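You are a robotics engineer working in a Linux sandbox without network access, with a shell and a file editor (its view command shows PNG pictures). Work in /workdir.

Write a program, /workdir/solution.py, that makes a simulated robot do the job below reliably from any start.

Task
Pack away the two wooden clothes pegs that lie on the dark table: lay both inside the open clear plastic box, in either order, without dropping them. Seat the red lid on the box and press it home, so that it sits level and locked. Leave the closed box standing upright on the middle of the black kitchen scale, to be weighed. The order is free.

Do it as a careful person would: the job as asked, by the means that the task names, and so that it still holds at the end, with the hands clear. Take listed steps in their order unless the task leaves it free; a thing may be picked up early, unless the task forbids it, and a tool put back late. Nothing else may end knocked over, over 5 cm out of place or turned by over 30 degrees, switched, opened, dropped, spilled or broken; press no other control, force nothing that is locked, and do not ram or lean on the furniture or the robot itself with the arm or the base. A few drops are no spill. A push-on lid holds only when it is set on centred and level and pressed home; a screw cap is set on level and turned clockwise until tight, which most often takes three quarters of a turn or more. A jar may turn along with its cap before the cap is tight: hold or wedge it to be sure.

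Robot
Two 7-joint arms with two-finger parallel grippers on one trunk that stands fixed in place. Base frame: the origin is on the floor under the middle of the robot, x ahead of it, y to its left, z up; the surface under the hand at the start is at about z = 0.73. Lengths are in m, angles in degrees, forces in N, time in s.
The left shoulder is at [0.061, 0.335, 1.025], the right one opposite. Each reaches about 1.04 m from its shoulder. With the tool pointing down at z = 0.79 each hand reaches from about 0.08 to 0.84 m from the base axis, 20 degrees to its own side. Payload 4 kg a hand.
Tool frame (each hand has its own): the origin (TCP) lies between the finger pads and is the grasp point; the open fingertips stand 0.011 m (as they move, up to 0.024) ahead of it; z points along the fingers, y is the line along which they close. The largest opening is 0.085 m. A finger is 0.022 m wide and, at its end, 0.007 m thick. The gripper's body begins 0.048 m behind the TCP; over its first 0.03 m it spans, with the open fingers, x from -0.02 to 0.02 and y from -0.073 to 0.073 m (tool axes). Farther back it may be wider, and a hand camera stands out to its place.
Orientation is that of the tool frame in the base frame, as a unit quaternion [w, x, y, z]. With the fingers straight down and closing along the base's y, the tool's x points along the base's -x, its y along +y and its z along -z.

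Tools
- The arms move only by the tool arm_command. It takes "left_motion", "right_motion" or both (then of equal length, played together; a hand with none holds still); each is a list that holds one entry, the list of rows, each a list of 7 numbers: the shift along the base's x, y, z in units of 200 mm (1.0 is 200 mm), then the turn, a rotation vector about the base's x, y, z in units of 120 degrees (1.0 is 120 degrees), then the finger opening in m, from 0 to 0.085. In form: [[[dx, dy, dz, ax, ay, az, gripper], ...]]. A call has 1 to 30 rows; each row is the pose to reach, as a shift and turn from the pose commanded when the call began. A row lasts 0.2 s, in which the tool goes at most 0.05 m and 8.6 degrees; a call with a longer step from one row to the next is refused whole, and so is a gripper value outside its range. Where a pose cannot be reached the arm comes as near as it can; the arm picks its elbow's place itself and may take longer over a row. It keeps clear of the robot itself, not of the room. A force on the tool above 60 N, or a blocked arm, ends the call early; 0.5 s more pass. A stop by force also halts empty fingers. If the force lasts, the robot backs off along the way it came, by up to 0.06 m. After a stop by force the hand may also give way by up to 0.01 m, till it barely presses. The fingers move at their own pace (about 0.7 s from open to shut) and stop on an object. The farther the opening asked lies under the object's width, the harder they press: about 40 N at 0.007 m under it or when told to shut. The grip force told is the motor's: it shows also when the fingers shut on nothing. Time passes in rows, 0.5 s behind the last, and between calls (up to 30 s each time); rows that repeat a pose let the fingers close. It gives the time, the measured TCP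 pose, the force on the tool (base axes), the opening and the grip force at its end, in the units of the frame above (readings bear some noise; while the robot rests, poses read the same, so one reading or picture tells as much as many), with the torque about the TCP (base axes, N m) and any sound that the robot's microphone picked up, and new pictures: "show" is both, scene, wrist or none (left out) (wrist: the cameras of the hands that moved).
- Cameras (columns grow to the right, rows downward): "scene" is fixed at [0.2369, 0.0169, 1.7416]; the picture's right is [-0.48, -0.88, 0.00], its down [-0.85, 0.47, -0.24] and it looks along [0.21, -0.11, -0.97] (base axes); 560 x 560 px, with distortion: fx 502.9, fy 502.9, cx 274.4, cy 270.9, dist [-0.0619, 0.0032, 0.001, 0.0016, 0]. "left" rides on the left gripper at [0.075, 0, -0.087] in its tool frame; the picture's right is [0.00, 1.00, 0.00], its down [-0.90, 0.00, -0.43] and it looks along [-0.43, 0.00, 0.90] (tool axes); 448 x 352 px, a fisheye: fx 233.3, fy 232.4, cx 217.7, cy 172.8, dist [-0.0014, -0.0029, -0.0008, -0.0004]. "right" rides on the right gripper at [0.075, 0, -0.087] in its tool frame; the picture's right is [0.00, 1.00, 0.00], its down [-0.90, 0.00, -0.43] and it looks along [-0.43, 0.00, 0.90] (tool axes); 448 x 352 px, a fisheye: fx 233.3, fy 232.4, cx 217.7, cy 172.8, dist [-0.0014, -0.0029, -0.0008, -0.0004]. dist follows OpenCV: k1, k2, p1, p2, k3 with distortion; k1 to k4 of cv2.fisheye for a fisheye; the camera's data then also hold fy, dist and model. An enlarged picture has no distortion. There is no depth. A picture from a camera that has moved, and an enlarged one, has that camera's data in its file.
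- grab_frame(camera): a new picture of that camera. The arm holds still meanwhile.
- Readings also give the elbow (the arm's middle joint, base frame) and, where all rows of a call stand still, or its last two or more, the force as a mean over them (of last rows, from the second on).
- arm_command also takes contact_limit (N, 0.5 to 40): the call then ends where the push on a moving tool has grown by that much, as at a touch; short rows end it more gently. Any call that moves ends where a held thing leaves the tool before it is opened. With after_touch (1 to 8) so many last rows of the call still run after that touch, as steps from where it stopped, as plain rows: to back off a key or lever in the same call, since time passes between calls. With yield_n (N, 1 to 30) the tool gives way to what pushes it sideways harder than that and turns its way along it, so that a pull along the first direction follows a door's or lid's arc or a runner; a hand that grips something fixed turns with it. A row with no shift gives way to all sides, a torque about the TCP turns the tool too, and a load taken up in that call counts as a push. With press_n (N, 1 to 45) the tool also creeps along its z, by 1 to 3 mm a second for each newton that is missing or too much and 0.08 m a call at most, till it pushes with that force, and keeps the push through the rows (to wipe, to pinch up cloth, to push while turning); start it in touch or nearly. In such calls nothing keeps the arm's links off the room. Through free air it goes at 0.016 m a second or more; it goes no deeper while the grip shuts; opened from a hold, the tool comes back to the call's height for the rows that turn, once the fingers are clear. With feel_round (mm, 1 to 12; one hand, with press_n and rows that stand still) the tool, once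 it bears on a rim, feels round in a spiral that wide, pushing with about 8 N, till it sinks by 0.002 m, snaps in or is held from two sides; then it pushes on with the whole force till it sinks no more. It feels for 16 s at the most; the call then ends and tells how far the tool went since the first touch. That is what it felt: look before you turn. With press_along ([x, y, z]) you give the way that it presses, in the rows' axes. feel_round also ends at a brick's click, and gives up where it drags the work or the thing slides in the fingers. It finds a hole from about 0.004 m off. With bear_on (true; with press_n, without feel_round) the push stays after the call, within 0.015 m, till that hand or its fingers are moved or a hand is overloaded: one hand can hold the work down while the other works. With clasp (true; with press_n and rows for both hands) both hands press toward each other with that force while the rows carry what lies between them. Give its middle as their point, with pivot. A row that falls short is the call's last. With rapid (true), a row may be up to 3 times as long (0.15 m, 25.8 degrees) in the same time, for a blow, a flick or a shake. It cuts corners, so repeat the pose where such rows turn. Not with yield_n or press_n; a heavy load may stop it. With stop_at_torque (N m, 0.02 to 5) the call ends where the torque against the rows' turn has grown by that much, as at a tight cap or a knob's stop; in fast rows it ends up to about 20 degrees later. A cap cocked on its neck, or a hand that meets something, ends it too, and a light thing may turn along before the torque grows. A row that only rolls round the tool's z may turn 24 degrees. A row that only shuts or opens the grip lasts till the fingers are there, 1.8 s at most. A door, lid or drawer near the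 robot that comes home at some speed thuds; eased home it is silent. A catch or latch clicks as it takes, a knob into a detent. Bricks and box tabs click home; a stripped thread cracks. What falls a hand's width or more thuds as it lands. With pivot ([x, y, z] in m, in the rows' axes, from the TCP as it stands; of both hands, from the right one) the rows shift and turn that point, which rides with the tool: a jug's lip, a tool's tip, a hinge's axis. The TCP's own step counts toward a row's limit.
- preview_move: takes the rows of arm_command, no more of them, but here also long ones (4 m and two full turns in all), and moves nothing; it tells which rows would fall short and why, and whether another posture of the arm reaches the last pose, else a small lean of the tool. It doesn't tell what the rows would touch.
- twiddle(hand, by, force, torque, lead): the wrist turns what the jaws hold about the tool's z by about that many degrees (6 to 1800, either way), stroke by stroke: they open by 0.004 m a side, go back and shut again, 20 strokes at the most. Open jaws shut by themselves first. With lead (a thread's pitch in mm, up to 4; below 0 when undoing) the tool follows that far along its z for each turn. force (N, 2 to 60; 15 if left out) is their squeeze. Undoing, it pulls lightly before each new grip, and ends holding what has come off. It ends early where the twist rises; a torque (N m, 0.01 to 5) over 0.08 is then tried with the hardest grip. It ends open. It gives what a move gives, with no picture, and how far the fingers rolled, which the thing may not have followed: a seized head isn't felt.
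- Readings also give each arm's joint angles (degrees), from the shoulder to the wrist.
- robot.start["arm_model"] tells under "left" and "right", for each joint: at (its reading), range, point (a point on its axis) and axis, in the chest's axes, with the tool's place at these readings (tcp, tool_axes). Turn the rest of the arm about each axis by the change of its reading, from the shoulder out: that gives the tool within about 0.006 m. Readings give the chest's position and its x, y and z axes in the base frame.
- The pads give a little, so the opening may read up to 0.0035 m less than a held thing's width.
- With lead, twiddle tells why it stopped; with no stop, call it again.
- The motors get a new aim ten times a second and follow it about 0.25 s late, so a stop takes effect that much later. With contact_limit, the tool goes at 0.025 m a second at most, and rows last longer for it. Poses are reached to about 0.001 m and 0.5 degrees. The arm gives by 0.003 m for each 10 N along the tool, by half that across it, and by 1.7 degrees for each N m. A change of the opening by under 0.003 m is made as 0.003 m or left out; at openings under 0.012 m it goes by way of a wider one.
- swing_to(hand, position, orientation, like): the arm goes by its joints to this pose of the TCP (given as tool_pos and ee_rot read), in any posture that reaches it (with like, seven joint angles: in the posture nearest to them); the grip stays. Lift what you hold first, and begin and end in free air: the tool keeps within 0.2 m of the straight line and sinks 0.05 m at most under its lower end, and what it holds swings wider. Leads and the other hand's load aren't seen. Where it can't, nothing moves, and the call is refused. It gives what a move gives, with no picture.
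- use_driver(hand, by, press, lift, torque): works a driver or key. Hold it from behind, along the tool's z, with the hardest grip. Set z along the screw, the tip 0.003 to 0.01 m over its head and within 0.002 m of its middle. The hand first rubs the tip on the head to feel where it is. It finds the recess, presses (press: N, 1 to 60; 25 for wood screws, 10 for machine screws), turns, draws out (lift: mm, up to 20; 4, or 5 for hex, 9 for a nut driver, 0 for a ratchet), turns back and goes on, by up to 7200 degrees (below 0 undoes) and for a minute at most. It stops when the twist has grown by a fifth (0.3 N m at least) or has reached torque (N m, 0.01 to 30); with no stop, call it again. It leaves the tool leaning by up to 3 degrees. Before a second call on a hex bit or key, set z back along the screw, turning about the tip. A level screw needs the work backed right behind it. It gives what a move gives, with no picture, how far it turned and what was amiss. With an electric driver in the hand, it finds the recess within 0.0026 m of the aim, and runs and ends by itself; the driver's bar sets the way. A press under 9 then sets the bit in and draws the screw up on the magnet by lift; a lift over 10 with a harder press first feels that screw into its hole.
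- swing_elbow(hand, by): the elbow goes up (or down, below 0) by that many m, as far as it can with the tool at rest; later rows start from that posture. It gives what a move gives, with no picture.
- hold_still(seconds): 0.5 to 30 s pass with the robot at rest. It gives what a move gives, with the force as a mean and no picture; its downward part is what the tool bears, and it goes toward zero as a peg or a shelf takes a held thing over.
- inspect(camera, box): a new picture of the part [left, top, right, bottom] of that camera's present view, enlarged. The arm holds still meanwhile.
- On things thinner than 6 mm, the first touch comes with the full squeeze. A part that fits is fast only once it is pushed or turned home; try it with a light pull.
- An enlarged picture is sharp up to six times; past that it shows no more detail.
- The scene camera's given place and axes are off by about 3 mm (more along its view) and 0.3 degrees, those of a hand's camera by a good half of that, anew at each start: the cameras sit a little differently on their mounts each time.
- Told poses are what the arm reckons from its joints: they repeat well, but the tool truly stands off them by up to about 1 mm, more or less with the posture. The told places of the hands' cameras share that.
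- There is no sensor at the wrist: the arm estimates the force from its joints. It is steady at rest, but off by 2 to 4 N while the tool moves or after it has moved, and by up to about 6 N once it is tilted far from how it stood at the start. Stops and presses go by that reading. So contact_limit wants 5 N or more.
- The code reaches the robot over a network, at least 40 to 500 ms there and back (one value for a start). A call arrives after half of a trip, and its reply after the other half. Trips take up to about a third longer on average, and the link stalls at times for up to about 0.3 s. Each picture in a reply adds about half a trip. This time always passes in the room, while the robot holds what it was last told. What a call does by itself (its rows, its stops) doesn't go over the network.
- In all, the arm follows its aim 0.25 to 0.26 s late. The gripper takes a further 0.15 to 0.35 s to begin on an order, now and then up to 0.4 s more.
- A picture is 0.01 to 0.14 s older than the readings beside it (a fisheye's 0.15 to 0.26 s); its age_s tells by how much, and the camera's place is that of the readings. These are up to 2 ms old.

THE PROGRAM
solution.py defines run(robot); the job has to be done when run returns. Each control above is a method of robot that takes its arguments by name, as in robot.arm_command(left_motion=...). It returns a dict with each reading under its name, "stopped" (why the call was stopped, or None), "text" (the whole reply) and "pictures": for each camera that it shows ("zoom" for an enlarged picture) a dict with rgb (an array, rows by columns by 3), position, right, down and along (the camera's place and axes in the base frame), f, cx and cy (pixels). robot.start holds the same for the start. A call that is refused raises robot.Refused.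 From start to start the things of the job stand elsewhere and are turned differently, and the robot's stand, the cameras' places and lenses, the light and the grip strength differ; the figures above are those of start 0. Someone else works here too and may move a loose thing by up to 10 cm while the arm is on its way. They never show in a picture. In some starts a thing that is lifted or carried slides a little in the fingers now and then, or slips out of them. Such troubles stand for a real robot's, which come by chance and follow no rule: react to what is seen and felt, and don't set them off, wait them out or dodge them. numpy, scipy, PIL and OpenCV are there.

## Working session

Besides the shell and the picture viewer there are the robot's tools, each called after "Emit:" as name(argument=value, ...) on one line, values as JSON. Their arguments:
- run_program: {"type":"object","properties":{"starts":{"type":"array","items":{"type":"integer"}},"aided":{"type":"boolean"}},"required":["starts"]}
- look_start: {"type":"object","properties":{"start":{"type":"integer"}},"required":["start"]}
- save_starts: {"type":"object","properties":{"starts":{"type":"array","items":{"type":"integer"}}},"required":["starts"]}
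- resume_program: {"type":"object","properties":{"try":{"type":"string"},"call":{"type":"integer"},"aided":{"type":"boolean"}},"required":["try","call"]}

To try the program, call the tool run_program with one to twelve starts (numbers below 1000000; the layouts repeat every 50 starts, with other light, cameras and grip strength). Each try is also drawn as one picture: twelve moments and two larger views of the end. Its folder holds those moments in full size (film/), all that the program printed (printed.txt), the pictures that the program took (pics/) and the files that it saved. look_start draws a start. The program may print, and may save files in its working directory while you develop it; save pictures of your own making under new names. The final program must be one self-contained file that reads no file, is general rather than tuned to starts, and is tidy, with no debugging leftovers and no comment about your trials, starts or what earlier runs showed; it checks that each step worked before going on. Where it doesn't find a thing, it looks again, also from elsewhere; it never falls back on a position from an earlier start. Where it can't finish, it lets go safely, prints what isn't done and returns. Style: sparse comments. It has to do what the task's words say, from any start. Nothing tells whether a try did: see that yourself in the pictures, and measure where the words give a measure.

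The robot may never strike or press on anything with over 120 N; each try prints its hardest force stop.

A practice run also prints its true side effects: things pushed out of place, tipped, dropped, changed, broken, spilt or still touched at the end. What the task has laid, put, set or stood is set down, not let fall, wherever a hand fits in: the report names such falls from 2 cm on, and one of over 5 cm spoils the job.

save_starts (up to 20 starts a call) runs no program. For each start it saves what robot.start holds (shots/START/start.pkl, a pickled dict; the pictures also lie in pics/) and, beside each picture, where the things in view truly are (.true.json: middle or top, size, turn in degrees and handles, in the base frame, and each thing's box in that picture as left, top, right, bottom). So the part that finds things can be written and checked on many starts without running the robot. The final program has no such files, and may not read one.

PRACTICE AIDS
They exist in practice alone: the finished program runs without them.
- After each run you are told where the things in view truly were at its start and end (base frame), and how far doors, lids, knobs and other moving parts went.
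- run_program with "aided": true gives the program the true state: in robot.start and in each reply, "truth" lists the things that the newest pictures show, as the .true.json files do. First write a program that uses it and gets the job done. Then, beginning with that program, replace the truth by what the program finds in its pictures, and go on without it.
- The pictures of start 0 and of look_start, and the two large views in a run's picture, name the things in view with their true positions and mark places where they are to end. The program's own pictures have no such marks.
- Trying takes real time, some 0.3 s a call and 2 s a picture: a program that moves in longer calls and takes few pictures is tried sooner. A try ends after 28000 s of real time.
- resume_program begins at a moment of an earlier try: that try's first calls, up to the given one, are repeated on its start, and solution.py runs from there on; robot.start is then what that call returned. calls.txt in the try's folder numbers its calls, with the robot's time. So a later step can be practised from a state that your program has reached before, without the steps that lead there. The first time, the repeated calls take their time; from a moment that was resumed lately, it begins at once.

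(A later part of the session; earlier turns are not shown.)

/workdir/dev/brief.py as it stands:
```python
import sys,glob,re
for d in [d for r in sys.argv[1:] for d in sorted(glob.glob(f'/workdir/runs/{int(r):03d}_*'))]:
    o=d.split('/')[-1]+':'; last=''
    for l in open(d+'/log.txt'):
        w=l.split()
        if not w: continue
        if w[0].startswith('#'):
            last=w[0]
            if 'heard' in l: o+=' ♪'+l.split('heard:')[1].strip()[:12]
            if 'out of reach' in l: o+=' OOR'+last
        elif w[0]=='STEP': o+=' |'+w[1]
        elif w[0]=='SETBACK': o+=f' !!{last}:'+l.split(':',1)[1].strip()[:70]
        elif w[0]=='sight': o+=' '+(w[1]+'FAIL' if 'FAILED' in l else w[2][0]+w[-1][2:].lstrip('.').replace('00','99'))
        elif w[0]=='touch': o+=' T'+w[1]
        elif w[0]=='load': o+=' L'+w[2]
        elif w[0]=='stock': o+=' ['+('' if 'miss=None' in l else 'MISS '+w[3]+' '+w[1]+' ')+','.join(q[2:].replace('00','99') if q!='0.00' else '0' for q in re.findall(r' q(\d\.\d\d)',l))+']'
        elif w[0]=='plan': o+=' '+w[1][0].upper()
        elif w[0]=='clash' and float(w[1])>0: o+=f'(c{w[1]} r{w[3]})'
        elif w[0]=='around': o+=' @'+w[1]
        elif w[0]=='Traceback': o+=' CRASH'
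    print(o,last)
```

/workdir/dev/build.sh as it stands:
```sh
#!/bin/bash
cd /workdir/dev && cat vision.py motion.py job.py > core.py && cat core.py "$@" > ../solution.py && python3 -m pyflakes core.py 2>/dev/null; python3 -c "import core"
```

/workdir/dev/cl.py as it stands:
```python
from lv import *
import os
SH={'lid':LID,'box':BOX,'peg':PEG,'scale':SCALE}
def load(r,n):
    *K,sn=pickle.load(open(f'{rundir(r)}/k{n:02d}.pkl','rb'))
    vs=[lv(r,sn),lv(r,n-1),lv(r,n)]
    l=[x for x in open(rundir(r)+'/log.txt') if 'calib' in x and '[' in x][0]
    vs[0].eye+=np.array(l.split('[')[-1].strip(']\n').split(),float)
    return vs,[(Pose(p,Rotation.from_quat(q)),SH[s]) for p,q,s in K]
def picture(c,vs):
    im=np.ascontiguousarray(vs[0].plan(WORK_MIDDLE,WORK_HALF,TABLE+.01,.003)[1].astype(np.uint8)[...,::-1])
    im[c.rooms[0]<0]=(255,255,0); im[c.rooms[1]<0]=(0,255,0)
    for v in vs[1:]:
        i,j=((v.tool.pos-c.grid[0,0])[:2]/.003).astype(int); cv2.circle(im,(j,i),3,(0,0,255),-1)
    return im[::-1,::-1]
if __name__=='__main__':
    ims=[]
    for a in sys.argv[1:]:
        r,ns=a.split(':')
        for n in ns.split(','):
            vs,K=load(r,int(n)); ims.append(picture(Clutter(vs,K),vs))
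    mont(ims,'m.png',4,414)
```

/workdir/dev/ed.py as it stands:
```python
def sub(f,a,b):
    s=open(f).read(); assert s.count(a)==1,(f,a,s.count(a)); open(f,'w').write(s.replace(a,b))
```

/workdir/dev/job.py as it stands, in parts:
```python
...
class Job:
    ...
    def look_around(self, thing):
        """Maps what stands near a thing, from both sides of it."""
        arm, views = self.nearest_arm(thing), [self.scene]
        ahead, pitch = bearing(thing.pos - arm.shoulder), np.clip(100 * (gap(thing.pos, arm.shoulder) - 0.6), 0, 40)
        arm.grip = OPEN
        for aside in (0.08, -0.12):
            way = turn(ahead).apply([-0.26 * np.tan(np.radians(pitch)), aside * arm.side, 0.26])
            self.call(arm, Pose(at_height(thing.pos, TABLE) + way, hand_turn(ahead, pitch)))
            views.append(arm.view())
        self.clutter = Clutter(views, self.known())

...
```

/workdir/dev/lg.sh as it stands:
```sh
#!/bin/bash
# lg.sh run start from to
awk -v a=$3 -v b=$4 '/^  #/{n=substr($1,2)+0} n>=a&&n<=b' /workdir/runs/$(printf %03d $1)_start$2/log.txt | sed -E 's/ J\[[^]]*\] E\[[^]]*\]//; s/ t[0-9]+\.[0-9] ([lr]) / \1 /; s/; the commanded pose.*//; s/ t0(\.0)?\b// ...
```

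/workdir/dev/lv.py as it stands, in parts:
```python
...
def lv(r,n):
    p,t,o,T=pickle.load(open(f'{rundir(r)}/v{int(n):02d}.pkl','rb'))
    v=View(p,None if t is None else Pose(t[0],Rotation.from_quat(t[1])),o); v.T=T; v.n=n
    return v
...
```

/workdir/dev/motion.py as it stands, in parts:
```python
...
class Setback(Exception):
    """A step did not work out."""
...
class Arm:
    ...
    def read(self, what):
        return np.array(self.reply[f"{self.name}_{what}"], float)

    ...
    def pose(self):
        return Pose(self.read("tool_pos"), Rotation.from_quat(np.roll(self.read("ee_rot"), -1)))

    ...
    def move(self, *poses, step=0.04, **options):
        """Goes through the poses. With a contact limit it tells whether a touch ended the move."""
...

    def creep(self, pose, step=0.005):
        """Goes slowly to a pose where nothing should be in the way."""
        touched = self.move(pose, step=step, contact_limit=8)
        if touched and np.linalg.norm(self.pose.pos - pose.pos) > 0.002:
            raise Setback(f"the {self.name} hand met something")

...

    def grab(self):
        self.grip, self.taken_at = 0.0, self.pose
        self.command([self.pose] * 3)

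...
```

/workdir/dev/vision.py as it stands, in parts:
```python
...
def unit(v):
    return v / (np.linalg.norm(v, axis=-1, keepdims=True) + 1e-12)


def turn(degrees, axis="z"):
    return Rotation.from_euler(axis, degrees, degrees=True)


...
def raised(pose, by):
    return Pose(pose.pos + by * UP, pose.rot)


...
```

Emit:
run_program(starts=[14,27,11,1,19,20], aided=true)

```text
start 14: the program ran to its end; ended at 392 s after 215 calls; force stops 0; side effects: none; picture: runs/019_start14/film.png
truly, at the start (base frame, m): clothes peg middle [0.873, 0.059, 0.735], turned 34.0 degrees; kit box middle [0.569, -0.146, 0.76], turned -90.0 degrees; clothes peg middle [0.588, -0.349, 0.735], turned 19.0 degrees; kitchen scale pan top [0.482, 0.08, 0.748], turned -90.0 degrees; white spray button middle [0.612, -0.405, 0.839], slid to -0.0 (shut 0.0, open 0.005); white spray head middle [0.612, -0.405, 0.807], turned 70.0 degrees; kitchen scale middle [0.464, 0.08, 0.739], turned -90.0 degrees; kitchen scale tare button middle [0.378, 0.025, 0.749], slid to -0.0 (shut 0.0, open 0.002); pink spray button middle [0.682, -0.432, 0.837], slid to -0.0 (shut 0.0, open 0.005); white-topped spray bottle middle [0.612, -0.405, 0.777], turned 70.0 degrees; pink spray head middle [0.682, -0.432, 0.805], turned -140.0 degrees; lid middle [0.36, 0.28, 0.738], turned 180.0 degrees; blue spray button middle [0.584, 0.4, 0.837], slid to -0.0 (shut 0.0, open 0.005); purple spray button middle [0.739, -0.423, 0.837], slid to -0.0 (shut 0.0, open 0.005); blue spray head middle [0.584, 0.4, 0.805], turned 0.0 degrees; purple spray head middle [0.739, -0.423, 0.805], turned -30.0 degrees
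truly, at the end (base frame, m): clothes peg middle [0.465, 0.085, 0.757], turned 47.0 degrees; kit box middle [0.483, 0.082, 0.778], turned 178.0 degrees; clothes peg middle [0.502, 0.082, 0.757], turned 46.0 degrees; kitchen scale pan top [0.482, 0.08, 0.748], turned -90.0 degrees; blue spray button middle [0.584, 0.4, 0.837], slid to -0.0 (shut 0.0, open 0.005); white spray button middle [0.612, -0.405, 0.839], slid to -0.0 (shut 0.0, open 0.005); blue spray head middle [0.584, 0.4, 0.805], turned 0.0 degrees; white spray head middle [0.612, -0.405, 0.807], turned 70.0 degrees; blue-topped spray bottle middle [0.584, 0.4, 0.776], turned 0.0 degrees; white-topped spray bottle middle [0.612, -0.405, 0.777], turned 70.0 degrees; dip tube of the white head middle [0.612, -0.401, 0.756], turned to -0.1 degrees (shut -32.0, open 32.0); pink spray button middle [0.682, -0.432, 0.837], slid to -0.0 (shut 0.0, open 0.005); pink spray head middle [0.682, -0.432, 0.805], turned -140.0 degrees; green spray button middle [0.694, 0.42, 0.839], slid to -0.0 (shut 0.0, open 0.005); green spray head middle [0.694, 0.42, 0.807], turned -120.0 degrees; sponge middle [0.64, 0.57, 0.746]
truly, parts that move: white spray button slides from 0 (shut) to 5 (open) mm: -0 at the start, -0 to -0 on the way, -0 at the end; kitchen scale tare button slides from 0 (shut) to 2 (open) mm: -0 at the start, -0 to -0 on the way, -0 at the end; pink spray button slides from 0 (shut) to 5 (open) mm: -0 at the start, -0 to -0 on the way, -0 at the end; blue spray button slides from 0 (shut) to 5 (open) mm: -0 at the start, -0 to -0 on the way, -0 at the end; purple spray button slides from 0 (shut) to 5 (open) mm: -0 at the start, -0 to -0 on the way, -0 at the end; green spray button slides from 0 (shut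) to 5 (open) mm: -0 at the start, -0 to -0 on the way, -0 at the end; dip tube of the white head turns from -32 (shut) to 32 (open) degrees: -0.1 at the start, -0.1 to -0.1 on the way, -0.1 at the end; dip tube of the blue head turns from -32 (shut) to 32 (open) degrees: -0.1 at the start, -0.1 to -0.1 on the way, -0.1 at the end
Setback: a thing is not where it was
Done.

start 27: the program ran to its end; ended at 481 s after 211 calls; force stops 0; side effects: none; picture: runs/019_start27/film.png
truly, at the start (base frame, m): clothes peg middle [0.768, 0.008, 0.735], turned -62.0 degrees; kit box middle [0.456, -0.214, 0.76], turned 137.0 degrees; clothes peg middle [0.925, -0.095, 0.735], turned -67.0 degrees; kitchen scale pan top [0.512, 0.08, 0.748], turned -90.0 degrees; white spray button middle [0.662, -0.405, 0.839], slid to -0.0 (shut 0.0, open 0.005); white spray head middle [0.662, -0.405, 0.807], turned 70.0 degrees; kitchen scale middle [0.494, 0.08, 0.739], turned -90.0 degrees; kitchen scale tare button middle [0.408, 0.025, 0.749], slid to -0.0 (shut 0.0, open 0.002); lid middle [0.41, 0.28, 0.738], turned 180.0 degrees; white-topped spray bottle middle [0.662, -0.405, 0.777], turned 70.0 degrees; pink spray button middle [0.732, -0.432, 0.837], slid to -0.0 (shut 0.0, open 0.005); pink spray head middle [0.732, -0.432, 0.805], turned -140.0 degrees; blue spray button middle [0.614, 0.4, 0.837], slid to -0.0 (shut 0.0, open 0.005); blue spray head middle [0.614, 0.4, 0.805], turned 0.0 degrees; purple spray button middle [0.789, -0.423, 0.837], slid to -0.0 (shut 0.0, open 0.005); pink-topped spray bottle middle [0.732, -0.432, 0.776], turned -140.0 degrees
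truly, at the end (base frame, m): clothes peg middle [0.495, 0.086, 0.757], turned -133.0 degrees; kit box middle [0.513, 0.082, 0.778], turned 178.0 degrees; clothes peg middle [0.531, 0.081, 0.757], turned 46.0 degrees; kitchen scale pan top [0.512, 0.08, 0.748], turned -90.0 degrees; blue spray button middle [0.614, 0.4, 0.837], slid to -0.0 (shut 0.0, open 0.005); blue spray head middle [0.614, 0.4, 0.805], turned 0.0 degrees; white spray button middle [0.662, -0.405, 0.839], slid to -0.0 (shut 0.0, open 0.005); white spray head middle [0.662, -0.405, 0.807], turned 70.0 degrees; blue-topped spray bottle middle [0.614, 0.4, 0.776], turned 0.0 degrees; white-topped spray bottle middle [0.662, -0.405, 0.777], turned 70.0 degrees; dip tube of the white head middle [0.662, -0.401, 0.756], turned to -0.1 degrees (shut -32.0, open 32.0); pink spray button middle [0.732, -0.432, 0.837], slid to -0.0 (shut 0.0, open 0.005); green spray button middle [0.724, 0.42, 0.839], slid to -0.0 (shut 0.0, open 0.005); pink spray head middle [0.732, -0.432, 0.805], turned -140.0 degrees; green spray head middle [0.724, 0.42, 0.807], turned -120.0 degrees
truly, parts that move: white spray button slides from 0 (shut) to 5 (open) mm: -0 at the start, -0 to -0 on the way, -0 at the end; kitchen scale tare button slides from 0 (shut) to 2 (open) mm: -0 at the start, -0 to -0 on the way, -0 at the end; pink spray button slides from 0 (shut) to 5 (open) mm: -0 at the start, -0 to -0 on the way, -0 at the end; blue spray button slides from 0 (shut) to 5 (open) mm: -0 at the start, -0 to -0 on the way, -0 at the end; purple spray button slides from 0 (shut) to 5 (open) mm: -0 at the start, -0 to -0 on the way, -0 at the end; green spray button slides from 0 (shut) to 5 (open) mm: -0 at the start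, -0 to -0 on the way, -0 at the end; dip tube of the white head turns from -32 (shut) to 32 (open) degrees: -0.1 at the start, -0.1 to -0.1 on the way, -0.1 at the end; dip tube of the green head turns from -32 (shut) to 32 (open) degrees: -0.1 at the start, -0.1 to -0.1 on the way, -0.1 at the end
Setback: a thing is not where it was
Done.

start 11: the program ran to its end; ended at 423 s after 197 calls; force stops 0; side effects: none; picture: runs/019_start11/film.png
truly, at the start (base frame, m): clothes peg middle [0.965, 0.117, 0.735], turned 167.0 degrees; kit box middle [0.797, -0.182, 0.76], turned -77.0 degrees; clothes peg middle [0.675, -0.147, 0.735], turned 156.0 degrees; kitchen scale pan top [0.568, 0.127, 0.748], turned -90.0 degrees; kitchen scale middle [0.55, 0.127, 0.739], turned -90.0 degrees; kitchen scale tare button middle [0.464, 0.072, 0.749], slid to -0.0 (shut 0.0, open 0.002); white spray button middle [0.662, -0.405, 0.839], slid to -0.0 (shut 0.0, open 0.005); lid middle [0.41, 0.28, 0.738], turned 180.0 degrees; white spray head middle [0.662, -0.405, 0.807], turned 70.0 degrees; white-topped spray bottle middle [0.662, -0.405, 0.777], turned 70.0 degrees; blue spray button middle [0.67, 0.447, 0.837], slid to -0.0 (shut 0.0, open 0.005); dip tube of the white head middle [0.662, -0.401, 0.756], turned to -0.1 degrees (shut -32.0, open 32.0); pink spray button middle [0.732, -0.432, 0.837], slid to -0.0 (shut 0.0, open 0.005); blue spray head middle [0.67, 0.447, 0.805], turned 0.0 degrees; pink spray head middle [0.732, -0.432, 0.805], turned -140.0 degrees; blue-topped spray bottle middle [0.67, 0.447, 0.776], turned 0.0 degrees
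truly, at the end (base frame, m): clothes peg middle [0.592, 0.124, 0.757], turned -134.0 degrees; kit box middle [0.569, 0.122, 0.778], turned -3.0 degrees; clothes peg middle [0.551, 0.125, 0.757], turned -133.0 degrees; kitchen scale pan top [0.568, 0.127, 0.748], turned -90.0 degrees; white spray button middle [0.662, -0.405, 0.839], slid to -0.0 (shut 0.0, open 0.005); white spray head middle [0.662, -0.405, 0.807], turned 70.0 degrees; blue spray button middle [0.67, 0.447, 0.837], slid to -0.0 (shut 0.0, open 0.005); blue spray head middle [0.67, 0.447, 0.805], turned 0.0 degrees; white-topped spray bottle middle [0.662, -0.405, 0.777], turned 70.0 degrees; dip tube of the white head middle [0.662, -0.401, 0.756], turned to -0.1 degrees (shut -32.0, open 32.0); blue-topped spray bottle middle [0.67, 0.447, 0.776], turned 0.0 degrees; pink spray button middle [0.732, -0.432, 0.837], slid to -0.0 (shut 0.0, open 0.005); pink spray head middle [0.732, -0.432, 0.805], turned -140.0 degrees
truly, parts that move: kitchen scale tare button slides from 0 (shut) to 2 (open) mm: -0 at the start, -0 to -0 on the way, -0 at the end; white spray button slides from 0 (shut) to 5 (open) mm: -0 at the start, -0 to -0 on the way, -0 at the end; blue spray button slides from 0 (shut) to 5 (open) mm: -0 at the start, -0 to -0 on the way, -0 at the end; dip tube of the white head turns from -32 (shut) to 32 (open) degrees: -0.1 at the start, -0.1 to -0.1 on the way, -0.1 at the end; pink spray button slides from 0 (shut) to 5 (open) mm: -0 at the start, -0 to -0 on the way, -0 at the end; purple spray button slides from 0 (shut) to 5 (open) mm: -0 at the start, -0 to -0 on the way, -0 at the end; green spray button slides from 0 (shut) to 5 (open) mm: -0 at the start, -0 to -0 on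 the way, -0 at the end; dip tube of the green head turns from -32 (shut) to 32 (open) degrees: -0.1 at the start, -0.1 to -0.1 on the way, -0.1 at the end
Setback: the left hand is empty
Done.

start 1: the program ran to its end; ended at 284 s after 149 calls; force stops 0; side effects: none; picture: runs/019_start1/film.png
truly, at the start (base frame, m): clothes peg middle [0.36, -0.086, 0.735], turned -165.0 degrees; kit box middle [0.569, -0.237, 0.76], turned 43.0 degrees; clothes peg middle [0.581, -0.375, 0.735], turned -76.0 degrees; kitchen scale pan top [0.42, 0.03, 0.748], turned -90.0 degrees; kitchen scale middle [0.402, 0.03, 0.739], turned -90.0 degrees; kitchen scale tare button middle [0.316, -0.025, 0.749], slid to -0.0 (shut 0.0, open 0.002); white spray button middle [0.612, -0.455, 0.839], slid to -0.0 (shut 0.0, open 0.005); white spray head middle [0.612, -0.455, 0.807], turned 70.0 degrees; lid middle [0.36, 0.23, 0.738], turned 180.0 degrees; white-topped spray bottle middle [0.612, -0.455, 0.777], turned 70.0 degrees; pink spray button middle [0.682, -0.482, 0.837], slid to -0.0 (shut 0.0, open 0.005); dip tube of the white head middle [0.612, -0.451, 0.756], turned to -0.1 degrees (shut -32.0, open 32.0); pink spray head middle [0.682, -0.482, 0.805], turned -140.0 degrees; purple spray button middle [0.739, -0.473, 0.837], slid to -0.0 (shut 0.0, open 0.005); blue spray button middle [0.522, 0.35, 0.837], slid to -0.0 (shut 0.0, open 0.005); pink-topped spray bottle middle [0.682, -0.482, 0.776], turned -140.0 degrees
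truly, at the end (base frame, m): clothes peg middle [0.439, 0.035, 0.757], turned -132.0 degrees; kit box middle [0.42, 0.034, 0.778], turned 0.0 degrees; clothes peg middle [0.403, 0.035, 0.757], turned -132.0 degrees; kitchen scale pan top [0.42, 0.03, 0.748], turned -90.0 degrees; blue spray button middle [0.522, 0.35, 0.837], slid to -0.0 (shut 0.0, open 0.005); blue spray head middle [0.522, 0.35, 0.805], turned 0.0 degrees; white spray button middle [0.612, -0.455, 0.839], slid to -0.0 (shut 0.0, open 0.005); white spray head middle [0.612, -0.455, 0.807], turned 70.0 degrees; blue-topped spray bottle middle [0.522, 0.35, 0.776], turned 0.0 degrees; green spray button middle [0.632, 0.37, 0.839], slid to -0.0 (shut 0.0, open 0.005); white-topped spray bottle middle [0.612, -0.455, 0.777], turned 70.0 degrees; green spray head middle [0.632, 0.37, 0.807], turned -120.0 degrees; dip tube of the white head middle [0.612, -0.451, 0.756], turned to -0.1 degrees (shut -32.0, open 32.0); pink spray button middle [0.682, -0.482, 0.837], slid to -0.0 (shut 0.0, open 0.005); pink spray head middle [0.682, -0.482, 0.805], turned -140.0 degrees; sponge middle [0.64, 0.52, 0.746]
truly, parts that move: kitchen scale tare button slides from 0 (shut) to 2 (open) mm: -0 at the start, -0 to -0 on the way, -0 at the end; white spray button slides from 0 (shut) to 5 (open) mm: -0 at the start, -0 to -0 on the way, -0 at the end; pink spray button slides from 0 (shut) to 5 (open) mm: -0 at the start, -0 to -0 on the way, -0 at the end; dip tube of the white head turns from -32 (shut) to 32 (open) degrees: -0.1 at the start, -0.1 to -0.1 on the way, -0.1 at the end; purple spray button slides from 0 (shut) to 5 (open) mm: -0 at the start, -0 to -0 on the way, -0 at the end; blue spray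 button slides from 0 (shut) to 5 (open) mm: -0 at the start, -0 to -0 on the way, -0 at the end; green spray button slides from 0 (shut) to 5 (open) mm: -0 at the start, -0 to -0 on the way, -0 at the end; dip tube of the green head turns from -32 (shut) to 32 (open) degrees: -0.1 at the start, -0.1 to -0.1 on the way, -0.1 at the end
Done.

start 19: the program ran to its end; ended at 429 s after 224 calls; force stops 0; side effects: none; picture: runs/019_start19/film.png
truly, at the start (base frame, m): clothes peg middle [0.705, -0.07, 0.735], turned -165.0 degrees; kit box middle [0.559, -0.257, 0.76], turned -139.0 degrees; clothes peg middle [0.921, -0.214, 0.735], turned -161.0 degrees; kitchen scale pan top [0.59, 0.08, 0.748], turned -90.0 degrees; kitchen scale tare button middle [0.486, 0.025, 0.749], slid to -0.0 (shut 0.0, open 0.002); kitchen scale middle [0.572, 0.08, 0.739], turned -90.0 degrees; lid middle [0.36, 0.28, 0.738], turned -180.0 degrees; white spray button middle [0.613, -0.405, 0.839], slid to -0.0 (shut 0.0, open 0.005); white spray head middle [0.613, -0.405, 0.807], turned 70.0 degrees; white-topped spray bottle middle [0.613, -0.405, 0.777], turned 70.0 degrees; pink spray button middle [0.682, -0.431, 0.837], slid to -0.0 (shut 0.0, open 0.005); blue spray button middle [0.692, 0.4, 0.837], slid to -0.0 (shut 0.0, open 0.005); pink spray head middle [0.682, -0.431, 0.805], turned -140.0 degrees
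truly, at the end (base frame, m): clothes peg middle [0.572, 0.083, 0.757], turned -131.0 degrees; kit box middle [0.59, 0.083, 0.778], turned -179.0 degrees; clothes peg middle [0.609, 0.085, 0.757], turned -132.0 degrees; kitchen scale pan top [0.59, 0.08, 0.748], turned -90.0 degrees; white spray button middle [0.613, -0.405, 0.839], slid to -0.0 (shut 0.0, open 0.005); white spray head middle [0.613, -0.405, 0.807], turned 70.0 degrees; white-topped spray bottle middle [0.613, -0.405, 0.777], turned 70.0 degrees; dip tube of the white head middle [0.612, -0.401, 0.756], turned to -0.1 degrees (shut -32.0, open 32.0); pink spray button middle [0.682, -0.431, 0.837], slid to -0.0 (shut 0.0, open 0.005); pink spray head middle [0.682, -0.431, 0.805], turned -140.0 degrees; pink-topped spray bottle middle [0.682, -0.431, 0.776], turned -140.0 degrees; purple spray button middle [0.739, -0.423, 0.837], slid to -0.0 (shut 0.0, open 0.005); dip tube of the pink head middle [0.685, -0.43, 0.756], turned to -0.1 degrees (shut -32.0, open 32.0)
truly, parts that move: kitchen scale tare button slides from 0 (shut) to 2 (open) mm: -0 at the start, -0 to -0 on the way, -0 at the end; white spray button slides from 0 (shut) to 5 (open) mm: -0 at the start, -0 to -0 on the way, -0 at the end; pink spray button slides from 0 (shut) to 5 (open) mm: -0 at the start, -0 to -0 on the way, -0 at the end; blue spray button slides from 0 (shut) to 5 (open) mm: -0 at the start, -0 to -0 on the way, -0 at the end; purple spray button slides from 0 (shut) to 5 (open) mm: -0 at the start, -0 to -0 on the way, -0 at the end; green spray button slides from 0 (shut) to 5 (open) mm: -0 at the start, -0 to -0 on the way, -0 at the end; dip tube of the pink head turns from -32 (shut) to 32 (open)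 degrees: -0.1 at the start, -0.1 to -0.1 on the way, -0.1 at the end; dip tube of the green head turns from -32 (shut) to 32 (open) degrees: -0.1 at the start, -0.1 to -0.1 on the way, -0.1 at the end
Setback: the peg came down on something
Setback: a thing is not where it was
Done.

start 20: the program ran to its end; ended at 313 s after 170 calls; force stops 0; side effects: none; picture: runs/019_start20/film.png
truly, at the start (base frame, m): clothes peg middle [0.512, -0.183, 0.735], turned -176.0 degrees; kit box middle [0.469, -0.315, 0.76], turned -81.0 degrees; clothes peg middle [0.856, -0.186, 0.735], turned -108.0 degrees; kitchen scale pan top [0.479, -0.02, 0.748], turned -90.0 degrees; kitchen scale tare button middle [0.375, -0.075, 0.749], slid to -0.0 (shut 0.0, open 0.002); white spray button middle [0.662, -0.505, 0.839], slid to -0.0 (shut 0.0, open 0.005); kitchen scale middle [0.461, -0.02, 0.739], turned -90.0 degrees; white spray head middle [0.662, -0.505, 0.807], turned 70.0 degrees; lid middle [0.41, 0.18, 0.738], turned 180.0 degrees; white-topped spray bottle middle [0.662, -0.505, 0.777], turned 70.0 degrees; pink spray button middle [0.732, -0.532, 0.837], slid to -0.0 (shut 0.0, open 0.005); pink spray head middle [0.732, -0.532, 0.805], turned -140.0 degrees; pink-topped spray bottle middle [0.732, -0.532, 0.776], turned -140.0 degrees; purple spray button middle [0.789, -0.523, 0.837], slid to -0.0 (shut 0.0, open 0.005); purple spray head middle [0.789, -0.523, 0.805], turned -30.0 degrees; blue spray button middle [0.581, 0.3, 0.837], slid to -0.0 (shut 0.0, open 0.005)
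truly, at the end (base frame, m): clothes peg middle [0.5, -0.013, 0.757], turned -134.0 degrees; kit box middle [0.48, -0.015, 0.778], turned -1.0 degrees; clothes peg middle [0.461, -0.012, 0.757], turned -133.0 degrees; kitchen scale pan top [0.479, -0.02, 0.748], turned -90.0 degrees; blue spray button middle [0.581, 0.3, 0.837], slid to -0.0 (shut 0.0, open 0.005); white spray button middle [0.662, -0.505, 0.839], slid to -0.0 (shut 0.0, open 0.005); blue spray head middle [0.581, 0.3, 0.805], turned 0.0 degrees; white spray head middle [0.662, -0.505, 0.807], turned 70.0 degrees; blue-topped spray bottle middle [0.581, 0.3, 0.776], turned 0.0 degrees; white-topped spray bottle middle [0.662, -0.505, 0.777], turned 70.0 degrees; dip tube of the white head middle [0.662, -0.501, 0.756], turned to -0.1 degrees (shut -32.0, open 32.0); green spray button middle [0.691, 0.32, 0.839], slid to -0.0 (shut 0.0, open 0.005); pink spray button middle [0.732, -0.532, 0.837], slid to -0.0 (shut 0.0, open 0.005)
truly, parts that move: kitchen scale tare button slides from 0 (shut) to 2 (open) mm: -0 at the start, -0 to -0 on the way, -0 at the end; white spray button slides from 0 (shut) to 5 (open) mm: -0 at the start, -0 to -0 on the way, -0 at the end; pink spray button slides from 0 (shut) to 5 (open) mm: -0 at the start, -0 to -0 on the way, -0 at the end; purple spray button slides from 0 (shut) to 5 (open) mm: -0 at the start, -0 to -0 on the way, -0 at the end; blue spray button slides from 0 (shut) to 5 (open) mm: -0 at the start, -0 to -0 on the way, -0 at the end; green spray button slides from 0 (shut) to 5 (open) mm: -0 at the start, -0 to -0 on the way, -0 at the end; dip tube of the green head turns from -32 (shut) to 32 (open) degrees: -0.1 at the start, -0.1 to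 -0.1 on the way, -0.1 at the end; dip tube of the white head turns from -32 (shut) to 32 (open) degrees: -0.1 at the start, -0.1 to -0.1 on the way, -0.1 at the end
Done.
```

```bash
cd /workdir; python3 dev/brief.py 19 | sed -E 's/ \[[0-9,]*\]//g; s/ [bpls][0-9]{2}//g'
```

```text
019_start1: |calibrate |place_box @v7 R T0.3 |pack_peg @v14 R(c0.02 r0.019) T-1.5 L1.09 |pack_peg @v22 R(c2.48 r0.013) T-0.6 L2.10 |seat_lid @v30 L(c1.20 r0.013) T-0.3 T0.3 |press_lid T-0.6 ♪snap |None #148
019_start11: |calibrate |place_box @v7 R T-0.6 |pack_peg @v14 L(c2.59 r0.010) L(c74.23 r-0.021) T0.2 |pack_peg @v20 R T-0.6 L1.12 |pack_peg @v28 R T-1.4 L2.11 |seat_lid @v36 L(c1.20 r0.013) T3.8 !!#146:the left hand is empty |count_pegs L2.28 |seat_lid @v44 L(c1.80 r0.012) T-0.1 T0.7 |press_lid T-0.1 ♪snap |None #196
019_start14: |calibrate |place_box @v7 R T-0.0 |pack_peg @v14 R R(c0.02 r0.019) T-0.0 |pack_peg @v20 R T-1.0 L0.98 |pack_peg @v28 R(c0.69 r0.015) R(c0.69 r0.015) T0.1 |pack_peg @v34 R v36FAIL !!#133:a thing is not where it was |count_pegs L0.92 |pack_peg @v41 R T-1.3 L1.99 |seat_lid @v49 L(c1.78 r0.012) T-0.1 T0.1 |press_lid T-0.4 ♪snap |None #214
019_start19: |calibrate |place_box @v7 R T-1.2 |pack_peg @v14 R T3.3 L1.06 |pack_peg @v22 R R T21.0 !!#93:the peg came down on something T0.0 |count_pegs L1.11 |pack_peg @v30 R v33FAIL !!#119:a thing is not where it was |count_pegs L1.11 |pack_peg @v38 R R T0.5 |pack_peg @v44 R T-1.0 L1.99 |seat_lid @v52 L(c1.78 r0.012) T0.1 T0.5 |press_lid T0.1 ♪snap |None #223
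019_start20: |calibrate |place_box @v7 R T-1.2 |pack_peg @v14 R R T1.1 |pack_peg @v20 R T-1.2 L1.14 |pack_peg @v28 R T-0.7 L2.17 |seat_lid @v36 L(c1.78 r0.012) T-0.2 T-0.4 |press_lid T-0.3 ♪snap |None #169
019_start27: |calibrate |place_box @v7 R(c0.02 r0.019) T0.4 |pack_peg @v14 L L T1.0 |pack_peg @v20 L v22FAIL !!#81:a thing is not where it was |pack_peg @v25 L L T-0.2 |pack_peg @v31 R T-0.5 L1.07 |pack_peg @v39 L T-0.6 L1.87 |seat_lid @v47 L(c1.62 r0.012) T0.1 T-0.8 |press_lid T-0.3 ♪snap |None #210
```

```bash
cd /workdir; dev/lg.sh 19 19 90 94 | grep -v sight| sed -E 's/(box|lid)\[[^]]*\] y\S+//g'; dev/lg.sh 19 19 114 119 | sed -E 's/(box|lid)\[[^]]*\] y\S+//g'; dev/lg.sh 19 11 139 147 | sed -E 's/(box|peg)\[[^]]*\] y\S+//g'; cd dev; python3 cl.py 19/11:14,36 19/1:22,30 19/14:28 19/19:22 19/27:7,25
```

```text
 #91 r n3 [0.9125, -0.2169, 0.7579] [18.4 34.7 0.0] F[-2 2 1] w0.012
 plan right cost 0.81 hold [-0.0073 0. 0.0278] [ 0. -35. 180.] open 0.032 goal [ 0.72 -0.2 0.73] y22.2
 clash 0.00 room 0.085
 #92 r n13 [0.7132, -0.2027, 0.7977] [22.3 35.1 -0.0] F[-1 -1 0] w0.012
 #93 r n11 [0.7129, -0.2028, 0.7788] [22.2 35.0 0.0] F[-2 2 1] w0.012 stopped in row 8 (right hand): TOUCH
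 touch 21.0 z=0.7788
SETBACK <run_path>.Setback: the peg came down on something
 #94 r n2 [0.7127, -0.2026, 0.7988] [22.2 35.0 0.0] F[-3 0 -2] w0.012
 #116 r n15 [0.9107, -0.2142, 0.793] [4.3 35.1 0.1] F[-1 1 0] w0.0504
 TRUE peg[0.572, 0.081, 0.757] y-131.0  peg[0.92, -0.213, 0.735] y-160.0
 sight v32 peg [ 0.9187 -0.2137 0.73 ] y19.4 q0.98
 #119 r n12 [0.9114, -0.2142, 0.758] [4.3 35.1 0.1] F[-3 1 -2] w0.0504
 TRUE peg[0.572, 0.081, 0.757] y-131.0  peg[0.857, -0.251, 0.735] y-163.0
 sight v33 peg FAILED from [ 0.9187 -0.2137 0.73 ] y19.4 q0.98
SETBACK <run_path>.Setback: a thing is not where it was
 #141 l n10 [0.4105, 0.2368, 0.774] [-0.3 -0.2 -0.0] F[-5 -4 -1] w0.0381
 #142 l n16 [0.4102, 0.2364, 0.7693] [-0.3 0.3 0.0] F[ 0 -2 -3] w0.0381 stopped in row 6 (left hand): TOUCH
 touch 3.8 z=0.7693
 #143 l n1 [0.4104, 0.2366, 0.7703] [-0.3 0.3 0.0] F[-1 -2 -1] w0.0381
 TRUE    lid[0.41, 0.28, 0.738] y180.0
 sight v39 lid [0.4108 0.2795 0.7293] y-0.5.5 q1.00
 #146 l n3 [0.4103, 0.2367, 0.7707] [-0.3 0.3 0.0] F[-2 -2 -3] w0.0
SETBACK <run_path>.Setback: the left hand is empty
 #147 l n3 [0.4107, 0.2374, 0.821] [-0.3 0.3 0.0] F[-1 -2 -1] w0.0
```

View /workdir/dev/m.png

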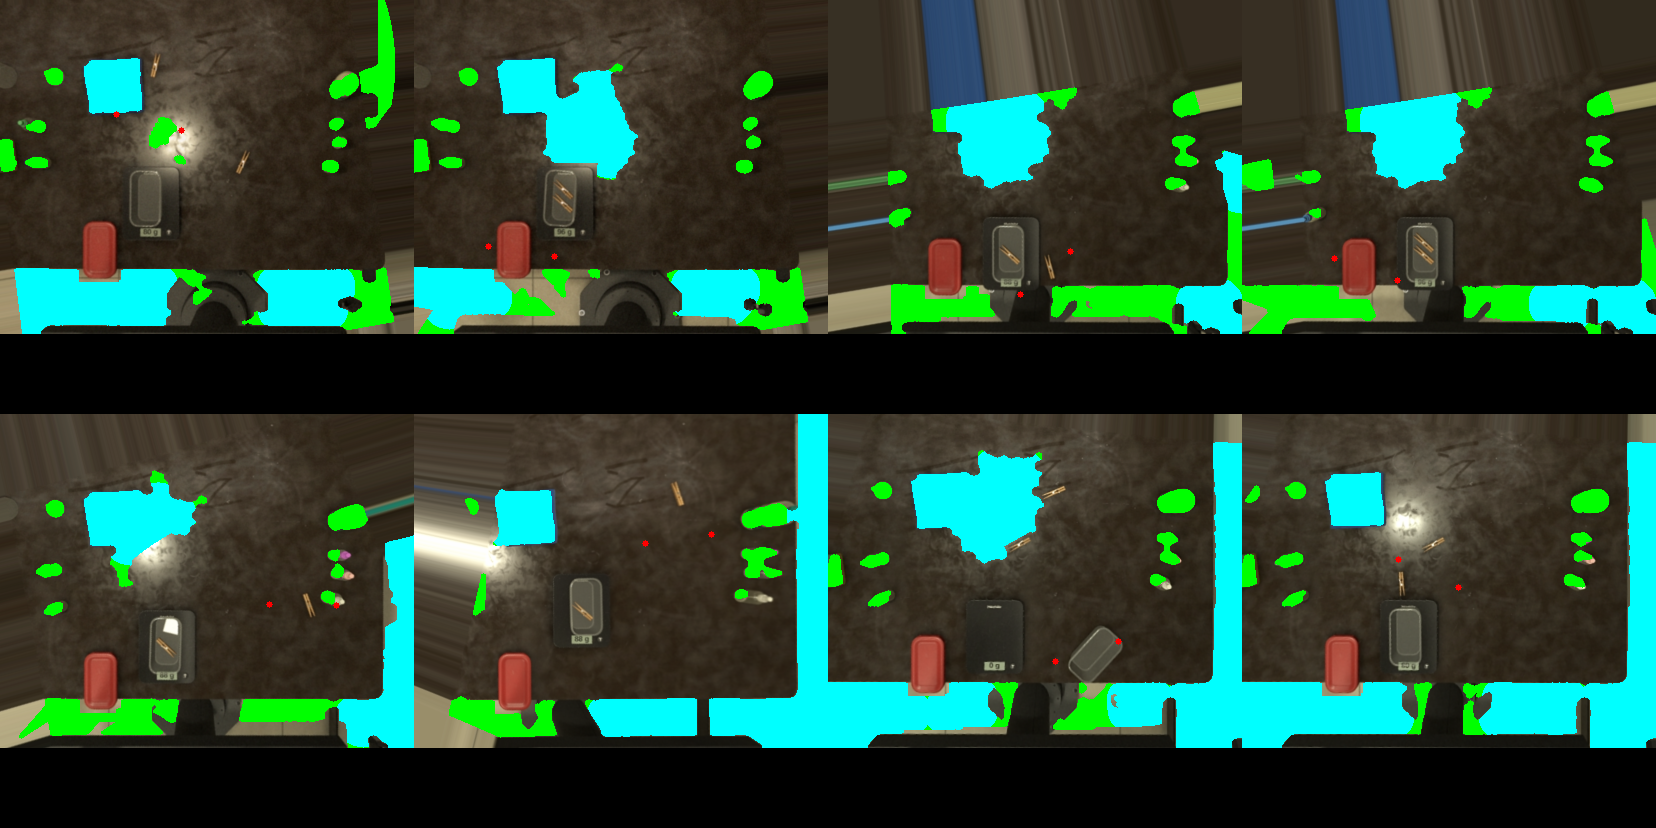

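```bash
cd /workdir/dev; python3 - <<'E'
from ed import sub
s=open('motion.py').read()
i=s.index("    def creep("); j=s.index("    def grab(")
s=s[:i]+'''    def feel(self, pose, step, limit):
        """Goes slowly toward a pose and tells whether something is in the way; a touch counts once it repeats."""
        for _ in range(6):
            before = self.pose.pos
            if not self.move(pose, step=step, contact_limit=limit):
                return False
            if (self.pose.pos - before) @ unit(pose.pos - before) < 0.0007:
                break
            step = min(step, 0.0015)
        return True

    def creep(self, pose, step=0.005):
        if self.feel(pose, step, 8) and np.linalg.norm(self.pose.pos - pose.pos) > 0.002:
            raise Setback(f"the {self.name} hand met something")

    def touch_down(self, pose):
        """Lowers the hand until it bears on something; tells how far above the pose that was."""
        early = self.pose.pos[2] > pose.pos[2] + 0.014 and self.feel(raised(pose, 0.008), 0.003, 6)
        if not early and not self.feel(raised(pose, -0.01), 0.0012, 5):
            raise Setback(f"the {self.name} hand found nothing to bear on")
        return self.pose.pos[2] - pose.pos[2]

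'''+s[j:]
open('motion.py','w').write(s)
sub('job.py',"""        for aside in (0.08, -0.12):
            way = turn(ahead).apply([-0.26 * np.tan(np.radians(pitch)), aside * arm.side, 0.26])""","""        for forward, aside in ((-0.03, 0.09), (0.05, -0.02), (-0.03, -0.13)):
            way = turn(ahead).apply([forward - 0.26 * np.tan(np.radians(pitch)), aside * arm.side, 0.26])""")
sub('job.py',"from both sides of it","from three sides")
sub('cl.py',"lv(r,n-1),","lv(r,n-2),lv(r,n-1),")
E
./build.sh debug.py; cat > slides.py <<'E'
import sys,glob,pickle,numpy as np
from scipy.spatial.transform import Rotation as R
for d in [d for r in sys.argv[1:] for d in sorted(glob.glob(f'/workdir/runs/{int(r):03d}_*'))]:
    prev=None;o=''
    for f in sorted(glob.glob(d+'/v*.pkl'),key=lambda f:int(f.split('/v')[-1][:-4])):
        p,t,w,T=pickle.load(open(f,'rb'))
        if t is None: prev=None; continue
        L=[(x['name'],R.from_quat(t[1]).inv().apply(np.array(x['centre'])-t[0]),x['tilt']) for x in T if x['name'] in('lid','kit box','clothes peg')]
        if 0.003<w<0.018 and prev:
            n,l,_=min(prev,key=lambda e:np.linalg.norm(e[1]))
            c=[e for e in L if e[0]==n]
            if c:
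                e=min(c,key=lambda e:np.linalg.norm(e[1]-l)); dd=(e[1]-l)*1e3
                if np.abs(dd).max()>2.5 or e[2]>1: o+=f' {f[-6:-4]}{n[-3:]}{np.round(dd).astype(int)}t{e[2]}'
        else: prev=L
    if o: print(d.split('/')[-1],o)
E
python3 slides.py 15 16 17 19
```

```text
015_start16  21peg[0 1 0]t5
015_start2  20peg[ 0  1 -1]t10 30peg[1 1 0]t2
016_start6  26peg[ 0  0 -1]t5
017_start12  26peg[-1 -1  0]t10
017_start23  34peg[-1  1  0]t5
017_start27  36peg[ 0  0 -1]t5
017_start8  17peg[1 0 0]t10
017_start9  27peg[-1  0  0]t10
019_start19  18peg[0 0 0]t5
```

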